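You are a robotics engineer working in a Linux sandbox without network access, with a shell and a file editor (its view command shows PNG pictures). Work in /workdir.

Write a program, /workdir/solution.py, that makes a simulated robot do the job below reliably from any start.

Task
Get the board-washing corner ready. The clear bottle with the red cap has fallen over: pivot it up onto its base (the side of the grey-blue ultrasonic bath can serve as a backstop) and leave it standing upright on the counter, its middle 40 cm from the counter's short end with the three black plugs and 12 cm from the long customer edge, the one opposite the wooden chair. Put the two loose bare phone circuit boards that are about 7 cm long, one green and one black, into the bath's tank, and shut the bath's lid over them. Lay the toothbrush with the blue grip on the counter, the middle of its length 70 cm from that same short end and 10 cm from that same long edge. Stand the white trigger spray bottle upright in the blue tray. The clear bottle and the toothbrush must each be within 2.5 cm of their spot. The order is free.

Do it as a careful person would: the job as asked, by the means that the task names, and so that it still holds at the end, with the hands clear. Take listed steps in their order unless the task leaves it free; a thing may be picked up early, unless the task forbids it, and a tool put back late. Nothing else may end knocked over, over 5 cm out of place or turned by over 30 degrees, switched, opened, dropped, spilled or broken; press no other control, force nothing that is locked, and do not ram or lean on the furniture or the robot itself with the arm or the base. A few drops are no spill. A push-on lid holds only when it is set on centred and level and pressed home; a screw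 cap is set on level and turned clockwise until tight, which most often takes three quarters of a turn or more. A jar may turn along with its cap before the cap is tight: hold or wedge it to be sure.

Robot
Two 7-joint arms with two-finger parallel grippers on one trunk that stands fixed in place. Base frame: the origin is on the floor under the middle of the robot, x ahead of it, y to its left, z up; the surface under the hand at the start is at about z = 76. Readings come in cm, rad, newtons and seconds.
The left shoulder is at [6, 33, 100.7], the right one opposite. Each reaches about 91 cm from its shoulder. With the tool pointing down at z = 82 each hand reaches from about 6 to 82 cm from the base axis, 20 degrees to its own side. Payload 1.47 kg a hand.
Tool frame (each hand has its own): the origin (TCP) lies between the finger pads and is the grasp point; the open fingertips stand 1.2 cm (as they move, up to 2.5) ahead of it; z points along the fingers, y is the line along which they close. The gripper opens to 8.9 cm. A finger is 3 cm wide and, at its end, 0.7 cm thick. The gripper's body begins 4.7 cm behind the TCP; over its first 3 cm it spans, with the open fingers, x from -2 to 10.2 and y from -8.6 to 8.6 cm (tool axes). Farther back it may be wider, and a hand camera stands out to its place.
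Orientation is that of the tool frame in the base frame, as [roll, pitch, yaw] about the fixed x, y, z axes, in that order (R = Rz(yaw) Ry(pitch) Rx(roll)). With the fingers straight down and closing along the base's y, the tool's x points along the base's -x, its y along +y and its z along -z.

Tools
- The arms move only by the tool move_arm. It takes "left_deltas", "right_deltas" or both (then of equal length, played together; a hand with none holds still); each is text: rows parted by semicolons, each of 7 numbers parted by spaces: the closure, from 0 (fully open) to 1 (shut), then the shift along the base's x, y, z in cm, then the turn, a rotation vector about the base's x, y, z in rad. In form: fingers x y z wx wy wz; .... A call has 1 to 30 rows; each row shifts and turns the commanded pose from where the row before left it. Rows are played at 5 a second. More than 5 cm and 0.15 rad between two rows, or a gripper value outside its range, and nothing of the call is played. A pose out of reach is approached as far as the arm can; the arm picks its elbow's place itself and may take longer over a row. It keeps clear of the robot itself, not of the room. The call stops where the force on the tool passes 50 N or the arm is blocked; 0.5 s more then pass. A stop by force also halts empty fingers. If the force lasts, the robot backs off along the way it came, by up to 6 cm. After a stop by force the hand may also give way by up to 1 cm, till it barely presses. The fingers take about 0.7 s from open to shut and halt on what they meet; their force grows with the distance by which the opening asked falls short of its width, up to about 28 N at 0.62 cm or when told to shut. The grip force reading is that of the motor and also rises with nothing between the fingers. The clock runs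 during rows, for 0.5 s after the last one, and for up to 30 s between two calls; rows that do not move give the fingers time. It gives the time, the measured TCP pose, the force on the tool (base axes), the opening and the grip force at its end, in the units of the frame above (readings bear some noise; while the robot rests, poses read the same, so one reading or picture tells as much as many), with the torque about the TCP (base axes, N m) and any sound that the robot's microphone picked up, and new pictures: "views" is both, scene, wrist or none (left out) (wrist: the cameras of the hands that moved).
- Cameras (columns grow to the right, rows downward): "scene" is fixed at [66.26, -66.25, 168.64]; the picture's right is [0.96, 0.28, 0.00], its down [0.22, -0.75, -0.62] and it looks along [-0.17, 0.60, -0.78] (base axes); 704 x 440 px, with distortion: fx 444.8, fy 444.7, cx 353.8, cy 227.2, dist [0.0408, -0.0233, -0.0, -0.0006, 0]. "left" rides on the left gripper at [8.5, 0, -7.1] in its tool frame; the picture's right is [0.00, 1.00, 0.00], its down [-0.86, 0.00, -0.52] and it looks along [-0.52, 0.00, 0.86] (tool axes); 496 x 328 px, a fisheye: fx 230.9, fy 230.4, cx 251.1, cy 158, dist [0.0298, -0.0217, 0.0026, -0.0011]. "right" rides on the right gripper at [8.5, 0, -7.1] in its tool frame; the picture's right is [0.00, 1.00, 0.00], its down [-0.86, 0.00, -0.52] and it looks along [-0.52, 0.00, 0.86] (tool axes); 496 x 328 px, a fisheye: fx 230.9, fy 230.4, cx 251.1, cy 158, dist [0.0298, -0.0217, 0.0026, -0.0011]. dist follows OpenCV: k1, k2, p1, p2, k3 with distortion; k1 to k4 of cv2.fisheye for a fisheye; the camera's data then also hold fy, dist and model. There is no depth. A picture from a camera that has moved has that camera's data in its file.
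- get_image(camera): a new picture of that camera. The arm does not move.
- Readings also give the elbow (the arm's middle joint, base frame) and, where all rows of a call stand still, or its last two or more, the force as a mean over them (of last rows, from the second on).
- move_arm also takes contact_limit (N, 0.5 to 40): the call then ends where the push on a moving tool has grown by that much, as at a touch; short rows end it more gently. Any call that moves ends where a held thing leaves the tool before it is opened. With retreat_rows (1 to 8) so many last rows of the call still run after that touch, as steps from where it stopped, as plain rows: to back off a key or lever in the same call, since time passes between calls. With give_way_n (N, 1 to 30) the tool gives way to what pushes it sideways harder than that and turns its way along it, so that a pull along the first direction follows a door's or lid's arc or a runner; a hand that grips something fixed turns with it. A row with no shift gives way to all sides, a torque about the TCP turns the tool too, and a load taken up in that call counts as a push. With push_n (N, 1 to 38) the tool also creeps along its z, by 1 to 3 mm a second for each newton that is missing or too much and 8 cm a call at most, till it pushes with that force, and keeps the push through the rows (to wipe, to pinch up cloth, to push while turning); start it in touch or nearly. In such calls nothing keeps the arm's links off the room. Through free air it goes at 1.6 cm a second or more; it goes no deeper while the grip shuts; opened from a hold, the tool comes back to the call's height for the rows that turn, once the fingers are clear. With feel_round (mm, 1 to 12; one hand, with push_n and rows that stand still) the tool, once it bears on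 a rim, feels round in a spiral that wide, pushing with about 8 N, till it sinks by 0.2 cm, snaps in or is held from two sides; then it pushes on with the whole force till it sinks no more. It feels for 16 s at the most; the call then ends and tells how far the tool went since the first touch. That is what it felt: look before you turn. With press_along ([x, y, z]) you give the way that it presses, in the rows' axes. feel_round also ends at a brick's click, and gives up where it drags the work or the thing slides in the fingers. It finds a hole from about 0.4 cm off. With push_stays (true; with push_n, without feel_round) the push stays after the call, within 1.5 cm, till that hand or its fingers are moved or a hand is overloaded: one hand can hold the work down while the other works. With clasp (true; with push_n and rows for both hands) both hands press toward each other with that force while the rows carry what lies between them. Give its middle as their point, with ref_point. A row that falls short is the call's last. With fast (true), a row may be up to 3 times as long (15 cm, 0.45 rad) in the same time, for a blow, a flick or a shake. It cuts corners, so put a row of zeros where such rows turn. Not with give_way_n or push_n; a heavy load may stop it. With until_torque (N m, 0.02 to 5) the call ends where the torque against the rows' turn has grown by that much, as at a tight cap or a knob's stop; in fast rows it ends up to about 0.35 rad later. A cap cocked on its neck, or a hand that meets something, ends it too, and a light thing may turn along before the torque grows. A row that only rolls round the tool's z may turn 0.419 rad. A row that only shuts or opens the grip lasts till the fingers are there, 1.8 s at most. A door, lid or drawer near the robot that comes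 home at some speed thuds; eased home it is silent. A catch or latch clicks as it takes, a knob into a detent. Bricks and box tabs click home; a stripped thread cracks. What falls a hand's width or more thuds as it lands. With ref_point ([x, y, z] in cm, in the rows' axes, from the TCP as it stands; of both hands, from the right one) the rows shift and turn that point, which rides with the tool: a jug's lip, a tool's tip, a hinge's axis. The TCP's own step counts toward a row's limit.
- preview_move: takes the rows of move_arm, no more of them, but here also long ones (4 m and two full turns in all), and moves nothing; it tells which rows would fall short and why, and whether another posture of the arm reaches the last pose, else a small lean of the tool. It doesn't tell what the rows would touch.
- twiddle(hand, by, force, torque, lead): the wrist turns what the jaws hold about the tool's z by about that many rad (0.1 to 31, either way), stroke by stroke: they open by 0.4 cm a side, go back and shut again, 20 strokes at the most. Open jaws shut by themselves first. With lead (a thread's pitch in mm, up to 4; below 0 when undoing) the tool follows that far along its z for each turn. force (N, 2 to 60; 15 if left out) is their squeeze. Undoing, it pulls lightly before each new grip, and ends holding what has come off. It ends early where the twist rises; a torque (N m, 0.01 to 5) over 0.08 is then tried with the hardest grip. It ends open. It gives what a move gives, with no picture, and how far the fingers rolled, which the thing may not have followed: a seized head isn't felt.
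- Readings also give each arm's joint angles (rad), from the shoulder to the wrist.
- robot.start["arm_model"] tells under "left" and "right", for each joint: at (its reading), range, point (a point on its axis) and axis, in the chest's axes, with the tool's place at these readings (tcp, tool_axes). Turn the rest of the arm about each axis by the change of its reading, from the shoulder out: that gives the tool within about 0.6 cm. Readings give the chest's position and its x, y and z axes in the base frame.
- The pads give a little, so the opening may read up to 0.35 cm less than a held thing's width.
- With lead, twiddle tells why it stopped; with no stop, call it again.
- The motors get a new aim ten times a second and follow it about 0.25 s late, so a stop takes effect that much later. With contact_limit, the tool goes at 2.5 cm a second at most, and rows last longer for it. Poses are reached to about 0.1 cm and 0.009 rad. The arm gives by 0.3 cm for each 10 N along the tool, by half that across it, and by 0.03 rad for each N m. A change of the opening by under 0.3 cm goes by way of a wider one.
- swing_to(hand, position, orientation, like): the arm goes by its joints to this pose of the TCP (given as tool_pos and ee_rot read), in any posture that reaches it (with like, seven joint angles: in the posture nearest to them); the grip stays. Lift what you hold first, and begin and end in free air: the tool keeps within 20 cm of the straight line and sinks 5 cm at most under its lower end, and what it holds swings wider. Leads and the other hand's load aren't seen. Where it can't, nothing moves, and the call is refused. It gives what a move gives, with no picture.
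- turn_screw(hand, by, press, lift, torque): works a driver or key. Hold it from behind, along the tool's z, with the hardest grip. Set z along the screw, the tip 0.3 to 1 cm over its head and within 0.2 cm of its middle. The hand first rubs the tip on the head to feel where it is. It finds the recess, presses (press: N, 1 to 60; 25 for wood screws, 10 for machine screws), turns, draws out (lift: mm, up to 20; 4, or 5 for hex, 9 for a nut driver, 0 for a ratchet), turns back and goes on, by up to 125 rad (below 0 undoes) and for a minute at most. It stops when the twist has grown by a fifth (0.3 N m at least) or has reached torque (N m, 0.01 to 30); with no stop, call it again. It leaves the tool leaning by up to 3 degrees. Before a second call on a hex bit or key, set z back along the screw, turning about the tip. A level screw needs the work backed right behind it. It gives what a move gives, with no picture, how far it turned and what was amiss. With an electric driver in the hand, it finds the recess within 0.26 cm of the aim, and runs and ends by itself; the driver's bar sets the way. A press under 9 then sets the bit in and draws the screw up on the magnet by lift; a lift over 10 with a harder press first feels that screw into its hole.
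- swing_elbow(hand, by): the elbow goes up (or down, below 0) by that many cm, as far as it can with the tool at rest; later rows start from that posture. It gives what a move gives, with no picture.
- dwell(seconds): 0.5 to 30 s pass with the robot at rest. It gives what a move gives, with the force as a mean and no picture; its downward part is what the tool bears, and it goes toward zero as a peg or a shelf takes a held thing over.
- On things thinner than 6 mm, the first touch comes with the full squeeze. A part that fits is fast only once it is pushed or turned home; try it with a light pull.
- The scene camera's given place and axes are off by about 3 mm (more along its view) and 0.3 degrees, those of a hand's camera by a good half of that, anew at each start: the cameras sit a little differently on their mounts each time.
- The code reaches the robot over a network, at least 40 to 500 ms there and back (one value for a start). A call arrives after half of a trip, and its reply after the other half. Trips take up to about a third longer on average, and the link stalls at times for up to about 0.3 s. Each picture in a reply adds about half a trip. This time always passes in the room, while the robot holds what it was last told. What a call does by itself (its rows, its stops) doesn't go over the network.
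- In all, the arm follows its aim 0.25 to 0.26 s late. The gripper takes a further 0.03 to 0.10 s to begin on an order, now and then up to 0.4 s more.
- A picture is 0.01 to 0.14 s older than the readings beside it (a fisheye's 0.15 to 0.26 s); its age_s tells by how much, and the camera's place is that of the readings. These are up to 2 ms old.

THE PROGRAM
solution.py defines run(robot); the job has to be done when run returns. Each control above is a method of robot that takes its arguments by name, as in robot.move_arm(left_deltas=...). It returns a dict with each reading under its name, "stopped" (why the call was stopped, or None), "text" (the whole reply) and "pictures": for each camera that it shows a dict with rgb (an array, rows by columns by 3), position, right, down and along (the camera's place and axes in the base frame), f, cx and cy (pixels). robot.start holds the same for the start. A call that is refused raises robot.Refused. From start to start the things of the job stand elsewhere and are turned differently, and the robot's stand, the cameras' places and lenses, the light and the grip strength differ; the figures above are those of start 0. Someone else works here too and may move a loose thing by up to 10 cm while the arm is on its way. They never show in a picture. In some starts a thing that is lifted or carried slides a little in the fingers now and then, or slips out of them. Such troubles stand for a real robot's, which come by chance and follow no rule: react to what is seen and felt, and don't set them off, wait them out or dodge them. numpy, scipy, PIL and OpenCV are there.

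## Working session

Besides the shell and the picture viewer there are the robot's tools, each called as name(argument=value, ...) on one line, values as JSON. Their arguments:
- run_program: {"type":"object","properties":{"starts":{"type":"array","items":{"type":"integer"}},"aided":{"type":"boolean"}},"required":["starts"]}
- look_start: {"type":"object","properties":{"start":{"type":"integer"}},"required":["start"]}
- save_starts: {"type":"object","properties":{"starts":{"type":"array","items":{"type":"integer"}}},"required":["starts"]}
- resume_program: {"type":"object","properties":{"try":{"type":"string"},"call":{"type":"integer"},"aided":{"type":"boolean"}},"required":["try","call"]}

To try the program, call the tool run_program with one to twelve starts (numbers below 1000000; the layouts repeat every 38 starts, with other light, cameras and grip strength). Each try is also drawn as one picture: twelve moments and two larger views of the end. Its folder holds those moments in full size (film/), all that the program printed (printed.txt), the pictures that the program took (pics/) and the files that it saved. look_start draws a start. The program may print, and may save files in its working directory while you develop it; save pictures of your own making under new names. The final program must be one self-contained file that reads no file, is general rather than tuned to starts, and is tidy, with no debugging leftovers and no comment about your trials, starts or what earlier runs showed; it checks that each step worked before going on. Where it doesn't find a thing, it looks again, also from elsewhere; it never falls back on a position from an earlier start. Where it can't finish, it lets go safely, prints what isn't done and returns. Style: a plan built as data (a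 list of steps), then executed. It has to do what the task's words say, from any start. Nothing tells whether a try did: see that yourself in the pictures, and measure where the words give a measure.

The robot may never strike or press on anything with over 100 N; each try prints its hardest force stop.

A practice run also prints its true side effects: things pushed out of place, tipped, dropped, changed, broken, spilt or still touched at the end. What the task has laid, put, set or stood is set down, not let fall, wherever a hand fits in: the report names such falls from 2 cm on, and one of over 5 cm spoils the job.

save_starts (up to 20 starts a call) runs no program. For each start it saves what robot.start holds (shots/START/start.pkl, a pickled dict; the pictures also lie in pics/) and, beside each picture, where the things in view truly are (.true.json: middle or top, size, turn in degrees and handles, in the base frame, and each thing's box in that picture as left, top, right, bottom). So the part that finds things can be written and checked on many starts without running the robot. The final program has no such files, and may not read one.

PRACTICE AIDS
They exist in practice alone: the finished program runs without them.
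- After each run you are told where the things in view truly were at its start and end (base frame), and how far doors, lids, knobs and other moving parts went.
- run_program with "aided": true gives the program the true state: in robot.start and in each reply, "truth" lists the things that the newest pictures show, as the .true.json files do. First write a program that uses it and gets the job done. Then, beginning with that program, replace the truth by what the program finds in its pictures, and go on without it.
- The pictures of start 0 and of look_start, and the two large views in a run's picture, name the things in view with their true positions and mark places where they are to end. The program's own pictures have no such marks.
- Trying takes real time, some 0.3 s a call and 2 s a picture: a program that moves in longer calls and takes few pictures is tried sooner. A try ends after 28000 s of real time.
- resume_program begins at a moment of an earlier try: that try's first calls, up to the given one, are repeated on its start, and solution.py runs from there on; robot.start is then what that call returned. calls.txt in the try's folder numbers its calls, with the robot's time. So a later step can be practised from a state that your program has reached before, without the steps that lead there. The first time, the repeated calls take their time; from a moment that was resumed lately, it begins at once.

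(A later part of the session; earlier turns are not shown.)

```bash
cd /workdir && ls && wc -l src/*
```

```text
dev
pics
runs
shots
solution.py
src
start0
v
  115 src/10_geometry.py
  161 src/20_shapes.py
  247 src/30_planning.py
  335 src/35_options.py
  116 src/40_rig.py
  400 src/50_vision.py
  435 src/70_job.py
   56 src/80_plan.py
 1865 total
```

```bash
cd /workdir && cat src/70_job.py src/80_plan.py
```

```text
# ------------------------------------------------------------------------------------- the job

THINGS = ("bath", "bottle", "tray", "sprayer", "brush", *BOARDS)
USUAL_AREAS = {"bath": (24, -28), "bottle": (16, -30), "green board": (14, -20), "black board": (14, -20),
               "tray": (20, -62), "brush": (30, -66), "sprayer": (14, -100)}
SEARCH_AREAS = ((8, -32), (30, -16), (10, -50), (40, -34), (30, -66), (8, -76), (20, -96), (12, -120))


class NoWay(Trouble):
    """Something is in the way, so trying again at once won't help."""


def aim(way):
    """Where an option or a route meets its thing."""
    return way.legs["reach"].poses[-1].p


class Job:
    """What is known of the things on the counter, and the skills that handle them."""

    def __init__(self, robot):
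        self.rig = Rig(robot)
        self.views = self.rig.views()
        self.things = {"robot": Pose(np.zeros(3), np.eye(3))}   # the last known poses
        self.doubts = {}                    # how far off they may be; a lost thing has no entry
        self.misses = defaultdict(list)     # for each thing, the routes that ended in a failed grasp
        self.parked = set()
        self.lid_shut = False

    # ---- getting about

    def planner(self, **checks):
        rig = self.rig
        return Planner(rig.arms, {hand: rig.pose(hand) for hand in HANDS},
                       {hand: rig.read(hand, "joint angles") for hand in HANDS}, Solids(self.things), **checks)

    def rise(self, hand):
        """Brings the hand up to where it can swing."""
        rig, arm, pose = self.rig, self.rig.arms[hand], self.rig.pose(hand)
        if pose.p[2] < SAFE_HEIGHT - 2:
            route = self.planner().onward(ways_up(arm, pose, rig.opening[hand]), hand)
            if route:
                rig.move(hand, route.legs["rise"].poses)
            elif rig.move(hand, [arm.raised(pose, 10), arm.above(pose)], limit=10):
                raise Trouble(f"the {hand} hand met something on its way up")

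    def park(self, hand):
        if hand not in self.parked:
            arm = self.rig.arms[hand]
            side = np.sign(arm.shoulder[1])
            pose = Pose(np.array([26, side * 60, SAFE_HEIGHT + 4]), downward(side * 50))
            postures = arm.postures(pose)
            self.rise(hand)
            self.rig.swing(hand, pose, postures[np.argmin(np.abs(postures[:, 2]))])
            self.parked.add(hand)

    def go(self, route):
        """Brings the route's hand to its first pose, with the other arm out of the way."""
        hand = route.hand
        for other in set(HANDS) - {hand}:
            self.park(other)
        self.parked.discard(hand)
        if route.swing is not None:
            self.rise(hand)
            self.rig.swing(hand, self.rig.arms[hand].above(route.poses[0]), route.swing)
        self.rig.open(hand, route.legs["look"].opening)
        self.rig.move(hand, [route.poses[0]])

    # ---- looking

    def believe(self, name, pose, doubt):
        self.things[name], self.doubts[name] = pose, doubt
        if name == "counter":
            self.things["fixtures"] = self.things["clutter"] = pose
        if name == "bath":
            self.things["lid"] = lid_pose(pose, LID_OPEN)

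    def notice(self, wanted=None, held=None):
        """Updates the things that the newest views show, and returns their names."""
        seen = set()
        for name in THINGS:
            if name == held or self.in_tank(name) or (name == "bath" and self.lid_shut):
                continue
            sighting, worth_a_search = None, True
            if name in self.doubts:
                sighting, worth_a_search = track(name, self.views, self.things, self.doubts[name])
            if not sighting and (worth_a_search or name == wanted):
                sighting = detect(name, self.views, self.things)
            if sighting:
                self.believe(name, sighting.pose, sighting.doubt)
                seen.add(name)
        return seen

    def look(self, hand, wanted=None, held=None):
        self.views = self.rig.look(hand)
        return self.notice(wanted, held)

    def take_views(self, options):
        """Takes pictures from one of these poses; tells whether one could be reached."""
        route = self.planner().fresh(options)
        if route:
            self.go(route)
            self.views = self.rig.look(route.hand)
        return bool(route)

    def search(self, name, doubt=1.3):
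        """Looks for a thing where it was, then along the counter, and for a board lastly in the tank."""
        counter, last = self.things["counter"], self.things.get(name)
        places = counter.at([(*area, 0) for area in (USUAL_AREAS[name], *SEARCH_AREAS)])
        stations = [top_views(place, counter) for place in sorted(places, key=partial(apart, last.p if last else places[0]))]
        if last:
            stations.insert(0, side_views(last) if name == "sprayer" else top_views(last.p, counter))
        for options in stations:
            if self.take_views(options) and name in self.notice(name) and self.doubts[name] < doubt:
                return
        self.doubts.pop(name, None)
        if name in BOARDS and last and self.take_views(tank_views(self.things["bath"])):
            if uppermost_in_tank(self.views, self.things) == name:
                self.believe(name, self.things["bath"].raised(TANK_FLOOR), 3.0)
                raise Trouble(f"the {name} has fallen into the tank")
        raise NoWay(f"the {name} is not to be seen")

    def survey(self):
        """Finds the counter and the bath, and whatever lies about."""
        stations = [views_of(np.array([45, y, TOP]), (0, 30, -30), (23, 35)) for y in (30, 0, -30)]
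        while not (sighting := find_counter(self.views)):
            if not stations:
                raise NoWay("the counter is not to be seen")
            self.take_views(stations.pop(0))
        self.believe("counter", sighting.pose, 3.0)
        self.notice()
        for area in ((12, -18), (20, -64), (10, -100)):
            counter = self.things["counter"]
            if self.take_views(top_views(counter.at((*area, 0)), counter)):
                sighting = track("counter", self.views, self.things, self.doubts["counter"])[0]
                if sighting and sighting.doubt < self.doubts["counter"]:
                    self.believe("counter", sighting.pose, sighting.doubt)
                self.notice()
        if self.doubts.get("bath", np.inf) > 1.5:
            self.search("bath")

    def close_in(self, name, options):
        """Moves up to a thing, and returns a route planned on what is seen from there."""
        rig, misses = self.rig, self.misses[name]
        starts = [(miss.hand, miss.poses[0]) for miss in misses]
        dead_ends = [(hand, start) for hand, start in starts if sum(start.near(pose, 2.5, 10) for _, pose in starts) > 1]

        def weighed():
            for option in options():
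                option.cost += 5 * sum(apart(aim(option), aim(miss)) < 1.5 for miss in misses)
                yield option

        for _ in range(6):
            if name not in self.doubts:
                self.search(name)
            route = self.planner().fresh(weighed(), dead_ends)
            if not route:
                raise NoWay(f"no free way to handle the {name} was found")
            self.go(route)
            hand = route.hand
            if name not in self.look(hand, name) or self.doubts[name] > 1.3:
                dead_ends.append((hand, rig.pose(hand)))
                self.search(name)
                continue
            nearby = [option for option in weighed() if option.poses[0].near(rig.pose(hand), 2.5, 10)]
            route = self.planner(approve=rig.can_follow).onward(nearby, hand)
            if route:
                rig.open(hand, route.legs["look"].opening)
                rig.move(hand, [route.poses[0]])
                return route
            dead_ends.append((hand, rig.pose(hand)))
        raise NoWay(f"the hand could not be brought up to the {name}")

    # ---- handling

    def touch_down(self, hand, goal, slack):
        """Lowers the fingertips gently; tells whether they met something within the slack of the goal's height."""
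        early = self.rig.move(hand, [goal.raised(slack + 0.45)], pace=1.5, limit=3)
        met = not early and self.rig.move(hand, [goal.raised(-0.8)], pace=0.2, limit=3)
        return met and self.rig.pose(hand).p[2] < goal.p[2] + slack

    def grasp(self, name, route):
        """Takes hold of the thing, and returns its pose in the tool frame."""
        rig, hand, reach = self.rig, route.hand, route.legs["reach"]
        grip, goal = reach.grip, reach.poses[-1]
        reached = self.touch_down(hand, goal, grip.footing) if grip.footing else not rig.move(hand, [goal], 1.5, 3)
        if reached:
            rig.squeeze(hand, grip)
        if not (reached and rig.holds(hand, grip)):
            self.misses[name].append(route)
            self.let_go(hand, grip, [route.poses[0]])
            raise Trouble(f"the fingers did not get hold of the {name}")
        return reach.held

    def carry(self, name, hand, grip, poses, pace=2.0, limit=None):
        touched = self.rig.move(hand, poses, pace, limit)
        if not self.rig.holds(hand, grip):
            raise Trouble(f"the {name} slipped from the fingers")
        return touched

    def set_down(self, name, hand, grip, poses):
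        """Lowers the held thing through the poses until it rests; returns how far over the last one."""
        end = poses[-1]
        if not (self.carry(name, hand, grip, [*poses[:-1], end.raised(0.6)], 1.0, 3.5)
                or self.carry(name, hand, grip, [end.raised(-1.5)], 0.25, 3.5)):
            raise Trouble(f"the {name} found no support")
        return self.rig.pose(hand).p[2] - end.p[2]

    def unhook(self, hand, grip):
        """Lets go and rises a little; a thing that hangs on is set back and let go anew."""
        rig, start = self.rig, self.rig.pose(hand)
        rig.release(hand, grip)
        for _ in range(3):
            if not rig.move(hand, [start.raised(1.0)], pace=0.5, limit=3):
                return
            rig.move(hand, [start], pace=0.5)
            rig.squeeze(hand, grip)
            rig.release(hand, grip)

    def let_go(self, hand, grip, poses):
        if grip.sink and self.rig.holds(hand, grip):
            self.unhook(hand, grip)
        self.rig.open(hand, grip.opening)
        self.rig.move(hand, poses, pace=1.5)

    def bring(self, name, route, grip, trail):
        """Lifts and carries the held thing, noting the way; a heavy one must keep its weight on the hand."""
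        rig, hand = self.rig, route.hand
        stretches = [(pose, 1.0, None) for pose in route.legs["lift"].poses]
        stretches += [(pose, 2.0, 0.7 * grip.weight) for pose in route.legs["carry"].poses]
        for pose, pace, limit in stretches:
            if self.carry(name, hand, grip, [pose], pace, limit) or (grip.weight and rig.load(hand) < grip.weight / 2):
                raise Trouble(f"the {name} has slid down in the fingers or met something")
            trail.append(pose)

    def give_up(self, name, hand, grip, held, trail, lift=2.0):
        """Sets the thing down on a free place, if it is still held, and lets go; it must be found anew."""
        rig = self.rig
        rig.play(hand, np.zeros((6, 6)))
        with suppress(Trouble):
            if rig.holds(hand, grip):
                way, down = way_back(name, grip, held, [*trail, rig.pose(hand)], Solids(self.things))
                if len(way) > 1:
                    self.carry(name, hand, grip, [pose.raised(lift) for pose in way], pace=1.5)
                self.set_down(name, hand, grip, [down])
        with suppress(Trouble):
            if rig.holds(hand, grip):
                rig.move(hand, [rig.pose(hand).raised(-30)], pace=1.0, limit=1.5)
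        pose = rig.pose(hand).times(held)
        self.things[name] = Pose(np.array([*pose.p[:2], self.things[name].p[2]]), pose.R)
        del self.doubts[name]
        self.let_go(hand, grip, [rig.arms[hand].raised(rig.pose(hand), 5)])

    def transfer(self, name, options):
        """Picks a thing up, carries it over its goal, looks once more, and sets it down."""
        rig, route = self.rig, self.close_in(name, options)
        hand, reach = route.hand, route.legs["reach"]
        held, grip = self.grasp(name, route), reach.grip
        trail = [rig.pose(hand)]
        try:
            self.bring(name, route, grip, trail)
            before, self.views = dict(self.things), rig.look(hand)
            self.things[name] = rig.pose(hand).times(held)
            seen = self.notice(held=name)
            self.things[name] = before[name]
            if any(other not in before or not self.things[other].near(before[other], 0.6, 180) for other in seen):
                route = self.planner().onward(reach.onward(rig.pose(hand)), hand)
                if not route:
                    raise Trouble(f"the place for the {name} is no longer free")
                self.bring(name, route, grip, trail)
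            if self.set_down(name, hand, grip, route.legs["lower"].poses) > 2.0:
                raise Trouble(f"the {name} met something before it was down")
        except Trouble:
            if rig.pose(hand).near(trail[0], 3.5, 180):
                self.misses[name].append(route)
            self.give_up(name, hand, grip, held, trail)
            raise
        self.believe(name, rig.pose(hand).times(held), 0.9)
        self.let_go(hand, grip, route.legs["leave"].poses)
        self.confirm(name, hand)

    def confirm(self, name, hand):
        """Looks where a thing that was just handled has come to rest."""
        if name not in self.look(hand, name) and not self.in_tank(name):
            self.search(name)

    # ---- skills

    def first_possible(self, name, *skills):
        """Uses the first of the skills that finds a way."""
        for skill in skills:
            try:
                return skill()
            except NoWay:
                if skill is skills[-1] or name not in self.doubts:
                    raise

    def lay_brush(self):
        self.first_possible("brush", lambda: self.transfer("brush", lambda: brush_options(self.things)),
                            lambda: self.drag("brush", lambda: brush_drags(self.things)))

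    def put_board(self, name):
        self.transfer(name, lambda: tank_options(self.things, name))

    def put_free_board(self, name):
        if name not in self.things:
            raise NoWay(f"the {name} is not in sight yet")
        self.put_board(name)

    def drag(self, name, options):
        rig, route = self.rig, self.close_in(name, options)
        hand, goal, end = route.hand, route.legs["reach"].poses[-1], route.legs["drag"].poses[-1]
        rig.open(hand, 0)
        if self.touch_down(hand, goal, 0.55):
            rig.move(hand, [end.raised(rig.pose(hand).p[2] - goal.p[2] - 0.1)], pace=0.6, limit=12)
            self.believe(name, self.things[name].shifted((rig.pose(hand).p - goal.p) * [1, 1, 0]), 2.0)
        else:
            self.misses[name].append(route)
        rig.move(hand, [rig.pose(hand).backed(LOOK_BACK)])
        rig.open(hand, WIDEST)
        self.confirm(name, hand)

    def free_and_put_board(self, name):
        """Puts a board into the tank or, where there is no room for that, first moves it to a freer place."""
        self.first_possible(name, lambda: self.put_board(name),
                            lambda: self.transfer(name, lambda: shift_options(self.things, name)),
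                            lambda: self.drag(name, lambda: board_drags(self.things, name)))

    def pivot_bottle(self):
        """Holds the cap and pivots the bottle, whose base bears lightly on the counter all the way."""
        rig, route = self.rig, self.close_in("bottle", self.pivot_options)
        hand, arc = route.hand, route.legs["raise"].poses + route.legs["pivot"].poses
        held = self.grasp("bottle", route)
        sag, trail = 0.2, [rig.pose(hand)]
        try:
            for poses in (arc[i:i + 2] for i in range(0, len(arc), 2)):
                self.carry("bottle", hand, CAP_GRIP, [pose.raised(-sag) for pose in poses], pace=1.2)
                trail += poses
                borne = CAP_GRIP.weight - rig.load(hand)
                sag += 0.15 if borne < 0.7 else -np.clip((borne - 3) / 35, 0, 0.5)
        except Trouble:
            self.give_up("bottle", hand, CAP_GRIP, held, trail, lift=0.0)
            raise
        self.believe("bottle", level(rig.pose(hand).at(held.p)), 0.9)
        self.let_go(hand, CAP_GRIP, route.legs["leave"].poses)
        self.confirm("bottle", hand)

    def pivot_options(self):
        if self.bottle_stands():
            raise Trouble("the bottle is standing already")
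        return pivot_options(self.things)

    def move_bottle(self, options):
        def while_standing():
            if not self.bottle_stands():
                raise NoWay("the bottle is not standing")
            return options()
        self.transfer("bottle", while_standing)

    def clear_bottle_from_boards(self):
        boards = [name for name in BOARDS if name in self.things and not self.in_tank(name)]
        self.move_bottle(lambda: aside_options(self.things, boards) if boards else spot_options(self.things))

    def place_bottle(self):
        self.move_bottle(lambda: spot_options(self.things))

    def shut_lid(self):
        """Pushes the lid over and presses it lightly, to feel that it lies on the rim."""
        if not all(map(self.in_tank, BOARDS)):
            raise NoWay("a board is still outside the tank")
        self.take_views(tank_views(self.things["bath"]))
        self.notice("bath")
        rig, route = self.rig, self.planner().fresh(lid_options(self.things))
        if not route:
            raise NoWay("no free way to the lid was found")
        self.go(route)
        hand, arc = route.hand, route.legs["push"].poses
        try:
            if rig.move(hand, [*route.legs["reach"].poses, *arc[:-1]], pace=1.0, limit=12):
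                raise Trouble("the lid resisted")
            met = rig.move(hand, [arc[-1].raised(-1.0)], pace=0.2, limit=5)
            self.lid_shut = met and abs(rig.pose(hand).p[2] - arc[-1].p[2]) < 0.5
        finally:
            rig.move(hand, [rig.pose(hand).backed(LOOK_BACK)])
        if self.lid_shut:
            self.things["lid"] = lid_pose(self.things["bath"], 0)
        self.look(hand)

    def stand_sprayer(self):
        self.search("tray", doubt=2.5)      # the sprayer may hide much of it
        self.search("sprayer")
        self.transfer("sprayer", lambda: sprayer_options(self.things))

    def inspect(self):
        """Looks over the places where things were left."""
        counter = self.things["counter"]
        if self.take_views(top_views(counter.at((14, -56, 0)), counter)):
            self.notice()

    def withdraw(self):
        for hand in HANDS:
            self.park(hand)

    # ---- checks

    def knows(self, *names):
        return all(name in self.doubts for name in names)

    def on_spot(self, name, spot):
        return self.knows(name) and apart(self.things[name].p, self.things["counter"].at(spot)) < 1.7

    def in_tank(self, name):
        if name not in BOARDS or not self.knows(name, "bath"):
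            return False
        x, y, z = self.things["bath"].local(self.things[name].p)
        return abs(x) < 3.8 and abs(y) < 6.5 and z > TANK_FLOOR - 1

    def bottle_stands(self):
        return self.knows("bottle") and self.things["bottle"].R[2, 2] > 0.95

    def bottle_on_spot(self):
        return self.bottle_stands() and self.on_spot("bottle", BOTTLE_SPOT)

    def bottle_clear_of_boards(self):
        return all(self.in_tank(name) or (apart(self.things[name].p, self.things["bottle"].p) > 14
                                          if self.knows(name, "bottle") else self.bottle_on_spot())
                   for name in BOARDS)

    def sprayer_in_tray(self):
        if not self.knows("sprayer", "tray"):
            return False
        u, v, _ = self.things["tray"].local(self.things["sprayer"].p)
        return abs(u) < 2.8 and abs(v) < 1.8


# ------------------------------------------------------------------------------------ the plan


class Step(NamedTuple):
    what: str
    do: Callable
    done: Callable
    asked: bool = True                      # False for a step that only eases a later one


SURVEY = Step("find the counter and the bath", Job.survey, lambda job: job.knows("counter", "bath"))
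PLAN = [
    *(Step(f"put the {name} into the tank if it lies free",
           partial(Job.put_free_board, name=name), partial(Job.in_tank, name=name), asked=False) for name in BOARDS),
    Step("pivot the bottle up onto its base", Job.pivot_bottle, Job.bottle_stands),
    Step("stand the bottle clear of the boards", Job.clear_bottle_from_boards, Job.bottle_clear_of_boards, asked=False),
    *(Step(f"put the {name} into the tank",
           partial(Job.free_and_put_board, name=name), partial(Job.in_tank, name=name)) for name in BOARDS),
    Step("stand the bottle on its spot", Job.place_bottle, Job.bottle_on_spot),
    Step("shut the lid", Job.shut_lid, lambda job: job.lid_shut),
    Step("lay the toothbrush on its spot", Job.lay_brush, lambda job: job.on_spot("brush", BRUSH_SPOT)),
    Step("stand the spray bottle in the tray", Job.stand_sprayer, Job.sprayer_in_tray),
]
ROUNDS = 3
TRIES = 4


def attempt(what, action):
    """Runs an action; tells whether another try at once could help."""
    try:
        action()
    except Trouble as trouble:
        print(f"{what}: {trouble}")
        return not isinstance(trouble, NoWay)
    return True


def carry_out(step, job):
    for _ in range(TRIES):
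        if step.done(job) or not attempt(step.what, partial(step.do, job)):
            break
    return step.done(job)


def run(robot):
    job = Job(robot)
    undone = [step for step in PLAN if step.asked]
    for _ in range(ROUNDS if carry_out(SURVEY, job) else 0):
        for step in PLAN:
            carry_out(step, job)
        attempt("inspect the work", job.inspect)
        undone = [step for step in PLAN if step.asked and not step.done(job)]
        if not undone:
            break
    attempt("draw the arms back", job.withdraw)
    print("Not done: " + "; ".join(step.what for step in undone) if undone else "All steps are done.")
```

```bash
cd /workdir && cat src/10_geometry.py src/20_shapes.py src/30_planning.py
```

```text
"""Get the board-washing corner ready.

PLAN, at the end of the file, lists the steps. Each step finds its thing in the pictures, searches
for a way that the arm can follow clear of everything else, looks again from close by, acts, and
checks the result. Lengths are in cm and angles in degrees unless a name says otherwise.
"""
import heapq
from collections import defaultdict
from contextlib import suppress
from dataclasses import dataclass, field
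from functools import cache, partial
from itertools import product
from operator import attrgetter, itemgetter
from typing import Callable, NamedTuple

import cv2
import numpy as np
from scipy.spatial.transform import Rotation

# ------------------------------------------------------------------------------------ geometry

X, Y, UP = np.eye(3)
TOP = 76.0                                  # height of the counter
HANDS = ("left", "right")


class Trouble(Exception):
    """A step can't go on as planned."""


def unit(vector):
    return vector / np.linalg.norm(vector, axis=-1, keepdims=True)


def turn(axis, degrees):
    return Rotation.from_rotvec(np.radians(degrees) * np.asarray(axis, float)).as_matrix()


def heading(vector):
    return np.degrees(np.arctan2(vector[1], vector[0]))


def wrapped(degrees):
    return (degrees + 180) % 360 - 180


def apart(a, b):
    """Level distance between points."""
    return np.linalg.norm((np.asarray(a) - b)[..., :2], axis=-1)


class Pose(NamedTuple):
    p: np.ndarray
    R: np.ndarray

    @property
    def yaw(self):
        return heading(self.R[:, 0])

    def at(self, local):
        return self.p + np.asarray(local, float) @ self.R.T

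    def local(self, points):
        return (np.asarray(points, float) - self.p) @ self.R

    def times(self, other):
        return Pose(self.at(other.p), self.R @ other.R)

    def inverse(self):
        return Pose(-self.p @ self.R, self.R.T)

    def shifted(self, shift):
        return Pose(self.p + shift, self.R)

    def raised(self, by):
        return self.shifted(by * UP)

    def backed(self, by):
        return self.shifted(-by * self.R[:, 2])

    def offset(self, other):
        """Shift and rotation vector (rad) that lead from this pose to the other."""
        return other.p - self.p, Rotation.from_matrix(other.R @ self.R.T).as_rotvec()

    def toward(self, other, part):
        shift, spin = self.offset(other)
        return Pose(self.p + part * shift, Rotation.from_rotvec(part * spin).as_matrix() @ self.R)

    def near(self, other, cm, degrees):
        shift, spin = self.offset(other)
        return np.linalg.norm(shift) < cm and np.linalg.norm(spin) < np.radians(degrees)


def level(point, yaw=0.0):
    """The pose of a thing that rests on the counter under the point."""
    return Pose(np.array([point[0], point[1], TOP]), turn(UP, yaw))


def downward(yaw, pitch=0.0, roll=0.0):
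    """Tool axes with the camera side toward yaw; pitch leans the fingertips toward that side."""
    return turn(UP, yaw) @ turn(X, roll) @ turn(Y, -pitch) @ np.diag([1.0, -1.0, -1.0])


def between(poses, step, step_rad):
    """Positions and axes along the straight lines through the poses, without the first."""
    points, axes = [], []
    for a, b in zip(poses, poses[1:]):
        shift, spin = a.offset(b)
        count = int(max(np.linalg.norm(shift) / step, np.linalg.norm(spin) / step_rad)) + 1
        part = np.arange(1, count + 1)[:, None] / count
        points.append(a.p + part * shift)
        axes.append(Rotation.from_rotvec(part * spin).as_matrix() @ a.R)
    return np.concatenate(points), np.concatenate(axes)


# -------------------------------------------------------------------------------------- shapes
# A shape is a list of rounded boxes (middle, half sizes of the core, radius) in a thing's frame.
# The counter's frame starts at the corner of the customer edge and the end with the plugs; its x
# leads away from the customer edge and its y off the end, so the counter lies at y < 0.

BOTTLE_SPOT = (12.0, -40.0, 0.0)
BRUSH_SPOT = (10.0, -70.0, 0.0)
BOARDS = ("green board", "black board")

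CAP_HEIGHT = 19.05                          # of the cap's middle over the bottle's base
BOTTLE_RADIUS = 3.25
HEEL = 0.8                                  # rounding of the edge of the bottle's base
BOARD_LENGTH = 7.2
TANK_FLOOR = 5.3
HINGE = np.array([-5.2, 0.0, 10.1])         # the lid's, in the bath's frame
LID_OPEN = 100.0
LID_SKIN = 0.3                              # the lid's outer face over its hinge
TRAY_FLOOR, TRAY_RIM = 0.35, 1.6
SHOULDERS = np.array([[6, 33, 100.7], [6, -33, 100.7]])
COLLAR_HEIGHT, HEAD_HEIGHT = 23.2, 25.9     # where the sprayer can be held


def block(low, high):
    low, high = np.array(low, float), np.array(high, float)
    return (low + high) / 2, (high - low) / 2, 0.0


def rod(low, high, radius):
    return *block(low, high)[:2], radius


def ball(middle, radius):
    return rod(middle, middle, radius)


def rim(x, y, thickness, height):
    """Four walls round the origin."""
    return [block((-x, -y, 0), (thickness - x, y, height)), block((x - thickness, -y, 0), (x, y, height)),
            block((-x, -y, 0), (x, thickness - y, height)), block((-x, y - thickness, 0), (x, y, height))]


SHAPES = {
    "counter": [block((0, -160, -30), (80, 0, 0))],
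    "clutter": [block((28.6, -160, 0), (80, -46, 2.5))],            # small things lying about
    "fixtures": [block((26.4, -5.1, 0), (60, 0, 16.3)),             # socket board
                 block((24.9, -4.7, 0), (26.4, -0.8, 0.6)),         # its foot
                 block((27.6, -6.2, 5), (59, -5, 15)),              # sockets
                 block((29, -9, 7), (55, -5, 14)),                  # plugs
                 block((31, -24, 0), (34, -4, 4)),                  # cord
                 block((48.5, -39, 0), (60, -15, 9.5)),             # warmer
                 block((42, -104, 0), (66, -86, 9)),                # soldering stand
                 block((26, -160, 0), (60, -136, 14)),              # meter and its stand
                 block((-60, -165, 0), (80, -160, 120))],           # wall
    "bath": [*rim(5.2, 7.8, 1.5, 9.8), block((-5.2, -7.8, 0), (5.2, 7.8, 3)), block((-5.2, -13.6, 0), (5.2, -7.8, 7.4))],
    "lid": [block((0, -7.8, -0.2), (10.4, 7.8, 0.3)), block((8.3, -2.9, 0), (9.3, 2.9, 2.6))],
    "bottle": [rod((-1, -1, 2.3), (1, 1, 9.5), 2.2), ball((0, 0, 12.8), 2.9),
               rod((0, 0, 15.5), (0, 0, 18.8), 1.9)],
    "board": [block((-3.6, -2.2, 0), (3.6, 2.2, 0.3))],
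    "brush": [rod((-8.8, 0, 0.8), (8.8, 0, 0.8), 0.8)],
    "tray": [*rim(8, 5, 0.5, TRAY_RIM), block((-8, -5, 0), (8, 5, TRAY_FLOOR))],
    "sprayer": [rod((-2.8, -0.6, 2.3), (2.8, 0.6, 11), 2.3), rod((-1, 0, 15), (1, 0, 15), 2.4),
                rod((0, 0, 17), (0, 0, 22), 1.6), rod((-5, -0.4, 23.6), (3, 0.4, 26), 1.0),
                rod((-4.2, 0, 20.2), (-4.2, 0, 23), 0.7)],
    "robot": [block((-15, -48, 66), (17, 48, 75)), rod((-12, 0, 75), (-12, 0, 200), 4),
              *(rod(shoulder - 25 * UP, shoulder, 6.5) for shoulder in SHOULDERS)],
}
SHAPES.update(dict.fromkeys(BOARDS, SHAPES["board"]))

WIDEST = 8.9
PAD_RADIUS = 0.38
LENS = np.array([8.5, 0, -7.1])             # the hand's camera in the tool frame
CLEAR_RAY = np.array([-0.39, 0, 0.92])      # a line of sight that passes the fingers
PALM = [rod((-1.1, -4.2, -9.3), (2.0, 4.2, -5.7), 1.0), rod((-1.1, -2.2, -13.5), (1.3, 2.2, -11.5), 2.6),
        rod((0, 0, -23), (0, 0, -17), 4.4), rod((-5.35, -1.7, -11.65), (-5.35, 1.7, -8.65), 0.35),
        ball((9.3, 0, -8.3), 1.9), ball((7, 0, -10.2), 0.9), ball((5.3, 0, -11.4), 0.9)]


def spheres(shape, pose=None):
    """Rows of x, y, z, radius that fill the shape."""
    rows = []
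    for middle, half, radius in shape:
        ticks = [np.linspace(-h, h, int(np.ceil(h / 1.25)) + 1) for h in half]
        rows += [(*(middle + offset), radius) for offset in product(*ticks)]
    rows = np.array(rows)
    if pose is not None:
        rows[:, :3] = pose.at(rows[:, :3])
    return rows


def fingertip(opening):
    """How far the fingertips stand ahead of the TCP."""
    return np.interp(opening, [0, 1.8, 3.6, 4.9, 6.2, 7.6, 8.9], [2.45, 2.5, 2.44, 2.3, 2.08, 1.71, 1.24])


def mirrored(rows):
    return np.vstack([rows, rows * [1, -1, 1, 1]])


@cache
def finger_spheres(opening):
    y, z = opening / 2, fingertip(opening)
    return mirrored(spheres([rod((-1.17, y + PAD_RADIUS, z - 3.7), (1.17, y + PAD_RADIUS, z - PAD_RADIUS), PAD_RADIUS),
                             rod((-0.6, y + 0.85, z - 3.4), (0.6, y + 0.85, z - 1.4), 0.42)]))


@cache
def palm_spheres(opening):
    y, z = opening / 2, fingertip(opening)
    links = [rod((-0.7, y + 0.7, z - 4.7), (0.7, y + 0.7, z - 4.7), 0.8),
             rod((-0.5, y + 2.0, z - 6.2), (0.5, y + 2.0, z - 6.2), 0.85),
             ball((0, y + 3.3, z - 8.0), 0.95), ball((0, y / 2 + 4.2, z / 2 - 8.5), 0.9)]
    return np.vstack([mirrored(spheres(links)), spheres(PALM)])


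def underside(rows, axes):
    """Height of the lowest point of spheres in the tool frame, over the TCP."""
    return np.min(rows[:, :3] @ axes[2] - rows[:, 3])


def resting(point, axes, opening):
    """The tool pose whose fingertips stand astride the point, their lowest corner at its height."""
    corner = np.array([-1.17 * np.tanh(15 * axes[2, 0]), 0, fingertip(opening) - PAD_RADIUS])
    place = point - axes @ corner
    place[2] = point[2] - underside(finger_spheres(opening), axes)
    return Pose(place, axes)


def lid_pose(bath, degrees):
    return bath.times(Pose(HINGE, turn(Y, -degrees)))


class Solids:
    """The shapes of things at their poses, ready for distance queries."""

    def __init__(self, poses):
        boxes = [(name, pose, *box) for name, pose in poses.items() for box in SHAPES[name]]
        self.names = np.array([box[0] for box in boxes])
        self.axes = np.array([pose.R for _, pose, *_ in boxes])
        self.middles = np.array([pose.at(middle) for _, pose, middle, *_ in boxes])
        self.halves = np.array([box[3] for box in boxes])
        self.radii = np.array([box[4] for box in boxes])

    def gaps(self, points, without=(), within=12.0):
        """Distance from each point to the nearest solid, at most `within`."""
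        flat = points.reshape(-1, 3)
        extents = np.einsum("mij,mj->mi", np.abs(self.axes), self.halves) + self.radii[:, None] + within
        close = ((self.middles + extents > flat.min(0)) & (self.middles - extents < flat.max(0))).all(1)
        least = np.full(len(flat), within)
        for i in np.flatnonzero(close & ~np.isin(self.names, without)):
            x, y, z = np.abs(self.axes[i].T @ (flat - self.middles[i]).T) - self.halves[i][:, None]
            outside = np.sqrt(np.maximum(x, 0) ** 2 + np.maximum(y, 0) ** 2 + np.maximum(z, 0) ** 2)
            inside = np.minimum(np.maximum(np.maximum(x, y), z), 0)
            least = np.minimum(least, outside + inside - self.radii[i])
        return least.reshape(points.shape[:-1])

    def clearance(self, rows, points, axes, without):
        """Least distance of spheres in the tool frame as the tool runs through the poses."""
        middles = points[:, None] + rows[:, :3] @ axes.transpose(0, 2, 1)
        return np.min(self.gaps(middles, without, within=8.0) - rows[:, 3])


# ------------------------------------------------------------------------------------ planning

SAFE_HEIGHT = TOP + 38.0                    # the TCP clears everything on the counter here
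LEAST_GAP = 0.15


class Arm:
    """Kinematics of one arm, for many postures at once."""

    def __init__(self, model, chest):
        self.zero = np.array(model["at"])
        self.low, self.high = np.array(model["range"]).T
        self.points = chest.at(model["point"])
        self.axes = unit(np.array(model["axis"]) @ chest.R.T)
        self.tool = chest.times(Pose(np.array(model["tcp"]), np.array(model["tool_axes"]).T))
        self.cross = np.array([np.cross(np.eye(3), axis) for axis in self.axes])
        self.shoulder, elbow, wrist = self.points[[0, 3, 4]]
        self.span = np.linalg.norm(elbow - self.shoulder) + np.linalg.norm(wrist - elbow)
        self.wrist = self.tool.local(wrist)

    def forward(self, joints):
        """TCP, tool axes, and a point and the axis of each joint."""
        angle = (joints - self.zero)[..., None, None]
        turns = np.eye(3) + np.sin(angle) * self.cross + (1 - np.cos(angle)) * (self.cross @ self.cross)
        R, shift = np.tile(np.eye(3), (len(joints), 1, 1)), 0.0
        points, axes = np.empty((2, len(joints), 7, 3))
        for j in range(7):
            points[:, j], axes[:, j] = R @ self.points[j] + shift, R @ self.axes[j]
            R = R @ turns[:, j]
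            shift = points[:, j] - R @ self.points[j]
        return R @ self.tool.p + shift, R @ self.tool.R, points, axes

    def solve(self, joints, point, tool_axes, rounds):
        """Least joint motion toward a pose, as the arm itself makes it; also tells which arrived."""
        for _ in range(rounds):
            tcp, R, points, axes = self.forward(joints)
            spin = Rotation.from_matrix(tool_axes @ R.transpose(0, 2, 1)).as_rotvec()
            error = np.hstack([(point - tcp) / 30, spin])
            J = np.concatenate([np.cross(axes, tcp[:, None] - points) / 30, axes], 2)
            step = (J @ np.linalg.solve(J.transpose(0, 2, 1) @ J + 3e-4 * np.eye(6), error[..., None]))[..., 0]
            joints = joints + step / np.maximum(1, np.abs(step).max(1, keepdims=True) / 0.4)
        return joints, np.linalg.norm(error, axis=1) < 0.005

    def reaches(self, pose):
        x, y, z = pose.local(self.shoulder)
        return np.hypot(np.hypot(x, y) - np.hypot(*self.wrist[:2]), z - self.wrist[2]) < self.span - 0.3

    def raised(self, pose, by):
        """The pose so much higher, with the fingertips leaning outward as far as the reach needs."""
        axis = unit(np.cross(pose.p - self.shoulder, UP))
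        poses = [Pose(pose.p + by * UP, turn(axis, degrees) @ pose.R) for degrees in range(0, 40, 2)]
        return next(filter(self.reaches, poses), poses[0])

    def postures(self, pose):
        """Elbow-up postures that reach the pose."""
        facing = np.radians(heading(pose.p - self.shoulder)) * self.axes[0, 2]
        seeds = np.array([[facing + swivel, 0.2, -swivel, 1.6, 0, 1.3, roll]
                          for swivel in (-0.9, 0, 0.9) for roll in (-2.1, 0, 2.1)])
        joints, arrived = self.solve(seeds, pose.p, pose.R, 20)
        return (joints[arrived] + np.pi) % (2 * np.pi) - np.pi

    def comfort(self, joints, solids, without, cramped):
        """Above zero where a posture is usable, and higher the more room it leaves."""
        margin, most_folded, least_bent = (0.1, 2.92, -1.0) if cramped else (0.2, 2.68, 0.35)
        to_limit = np.minimum(joints - self.low, self.high - joints).min(1) - margin
        elbow = np.minimum(joints[:, 3] - 0.62, most_folded - joints[:, 3]) * 4
        wrist = np.minimum(joints[:, 5] - least_bent, 2.75 - joints[:, 5]) * 2
        points = self.forward(joints)[2]
        forearm = np.linspace(points[:, 3], points[:, 4], 8)[1:]
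        room = (solids.gaps(forearm, without).min(0) - 7) / 5
        elbow_up = (points[:, 3, 2] - self.shoulder[2] + 2) / 25
        return np.min([to_limit, elbow, wrist, room, elbow_up], axis=0)

    def above(self, pose):
        """A pose at the safe height near this one, from which the arm can swing."""
        out = (pose.p - self.shoulder) * [1, 1, 0]
        place = self.shoulder + unit(out) * np.clip(np.linalg.norm(out), 30, 52)
        lean = np.cross(pose.R[:, 2], -UP)
        upright = Rotation.from_rotvec(lean * max(0, 1 - 0.3 / (np.linalg.norm(lean) + 1e-9))).as_matrix()
        return Pose(np.array([place[0], place[1], SAFE_HEIGHT]), upright @ pose.R)


@dataclass
class Leg:
    """A stretch of motion in straight lines through poses."""
    poses: list
    opening: float
    touches: tuple = ()                     # things that the fingers and the load may touch
    carries: str = ""                       # the thing in the hand
    load: np.ndarray = None                 # its spheres in the tool frame
    room: float = 1.5                       # clearance wished for
    grip: tuple = None                      # how the fingers shut at its end
    held: Pose = None                       # the thing's pose in the tool frame after that
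    onward: Callable = None                 # the ways to go on from a pose with the thing held

    def clearance(self, start, solids):
        points, axes = between([start, *self.poses], 1.5, 0.1)
        front = finger_spheres(self.opening)
        if self.load is not None:
            front = np.vstack([front, self.load])
        return min(solids.clearance(front, points, axes, (self.carries, "counter", *self.touches)),
                   solids.clearance(palm_spheres(self.opening), points, axes, (self.carries,)))


@dataclass
class Option:
    """One way to do a stage of a step; `then` yields the ways to do the next stage."""
    cost: float
    legs: dict
    then: Callable = None

    @property
    def poses(self):
        return [pose for leg in self.legs.values() for pose in leg.poses]


@dataclass
class Route:
    """Track of postures through some legs; each row of the arrays is one way to begin."""
    joints: np.ndarray
    comfort: np.ndarray
    first: np.ndarray                       # the posture to swing to, or NaN to go on from here
    legs: dict = field(default_factory=dict)
    hand: str = ""

    def extended(self, arm, poses, rate):
        joints, comfort, trail = self.joints, self.comfort, []
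        if not len(joints):
            return self
        for point, axes in zip(*between(poses, 4.0, 0.2)):
            after, arrived = arm.solve(joints, point, axes, 4)
            comfort = np.where(arrived & (np.abs(after - joints).max(1) < 0.7), comfort, -1)
            joints = after
            trail.append(after)
            if comfort.max() < 0:
                break
        comfort = np.minimum(comfort, rate(np.vstack(trail)).reshape(len(trail), -1).min(0))
        usable = comfort > 0
        return Route(joints[usable], comfort[usable], self.first[usable], self.legs, self.hand)

    @property
    def poses(self):
        return [pose for leg in self.legs.values() for pose in leg.poses]

    @property
    def swing(self):
        """The posture to swing to first, or None if the arm can go on from where it is."""
        direct = np.isnan(self.first[:, 0])
        twisted = np.abs(np.nan_to_num(self.first[:, 2]))
        best = np.argmax(np.minimum(self.comfort, 0.6) + 0.45 * direct - 0.1 * twisted)
        return None if direct[best] else self.first[best]


class Planner:
    """Searches options, cheapest first, for one that an arm can follow clear of everything."""

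    def __init__(self, arms, poses, joints, solids, approve=lambda route: True):
        self.arms, self.poses, self.joints, self.solids, self.approve = arms, poses, joints, solids, approve
        self.effort = 0                     # tracks that may still be tried
        self.cramped = False                # whether postures near the joints' ends will do

    def fresh(self, options, avoid=()):
        """A route for either hand, which may begin with a swing; `avoid` holds hands with first poses."""
        entries = [(self.strain(hand, option.poses[0]), hand, option) for option in options for hand in HANDS
                   if not any(hand == other and option.poses[0].near(pose, 2.5, 10) for other, pose in avoid)]
        return self.search(lambda: self.cheapest(entries, self.lead_in))

    def onward(self, options, hand):
        """A route that goes straight on from where the hand is."""
        options = list(options)
        return self.search(lambda: self.follow_up(options, self.here(hand), self.poses[hand]))

    def search(self, plan):
        for cramped in (False, True):
            self.cramped, self.effort = cramped, 600
            if route := plan():
                return route
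        return None

    def track(self, route, poses, carried=()):
        arm = self.arms[route.hand]
        return route.extended(arm, poses, lambda joints: arm.comfort(joints, self.solids, carried, self.cramped))

    def follow_up(self, options, route, end):
        return self.cheapest([(0, route.hand, option) for option in options], lambda *_: route, end)

    def here(self, hand):
        return Route(self.joints[hand][None], np.ones(1), np.full((1, 7), np.nan), hand=hand)

    def strain(self, hand, start):
        """Favours the nearer arm, and a way that begins where the hand already is."""
        return 0.1 * abs(apart(start.p, self.arms[hand].shoulder) - 45) - 1.5 * start.near(self.poses[hand], 12, 25)

    def lead_in(self, hand, option):
        """The ways to reach the option's first pose: straight from here, or from a swing above it."""
        arm, leg = self.arms[hand], option.legs["look"]
        start, high = leg.poses[0], arm.above(leg.poses[0])
        postures = arm.postures(high)
        swung = Route(postures, np.ones(len(postures)), postures, hand=hand)
        ways = [(self.here(hand), self.poses[hand]), (swung, high)]
        needed = min(2.5, leg.clearance(start, self.solids) - 0.5)
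        routes = [self.track(route, [origin, start]) for route, origin in ways
                  if leg.clearance(origin, self.solids) > needed]
        if routes:
            return Route(*(np.concatenate([getattr(route, name) for route in routes])
                           for name in ("joints", "comfort", "first")), hand=hand)
        return None

    def penalty(self, option, start):
        """The cost of passing close to things, or None if the option would touch one."""
        total = 0.0
        for leg in option.legs.values():
            gap = leg.clearance(start, self.solids)
            if gap < LEAST_GAP:
                return None
            total += 6 * max(0, leg.room - gap)
            start = leg.poses[-1]
        return total

    def cheapest(self, entries, begin, end=None):
        queue = [(extra + option.cost, i, False, hand, option) for i, (extra, hand, option) in enumerate(entries)]
        heapq.heapify(queue)
        while queue and self.effort > 0:
            cost, i, weighed, hand, option = heapq.heappop(queue)
            arm, poses = self.arms[hand], option.poses
            start = poses[0] if end is None else end
            if not weighed:
                penalty = self.penalty(option, start) if all(map(arm.reaches, poses)) else None
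                if penalty is not None:
                    heapq.heappush(queue, (cost + penalty, i, True, hand, option))
                continue
            self.effort -= 1
            route = begin(hand, option)
            carried = tuple(leg.carries for leg in option.legs.values())
            route = route and self.track(route, [start, *poses], carried)
            if not route or not len(route.joints):
                continue
            route.legs = {**route.legs, **option.legs}
            if option.then:
                route = self.follow_up(option.then(), route, poses[-1])
            elif not self.approve(route):
                route, self.effort = None, self.effort - 60
            if route:
                return route
        return None
```

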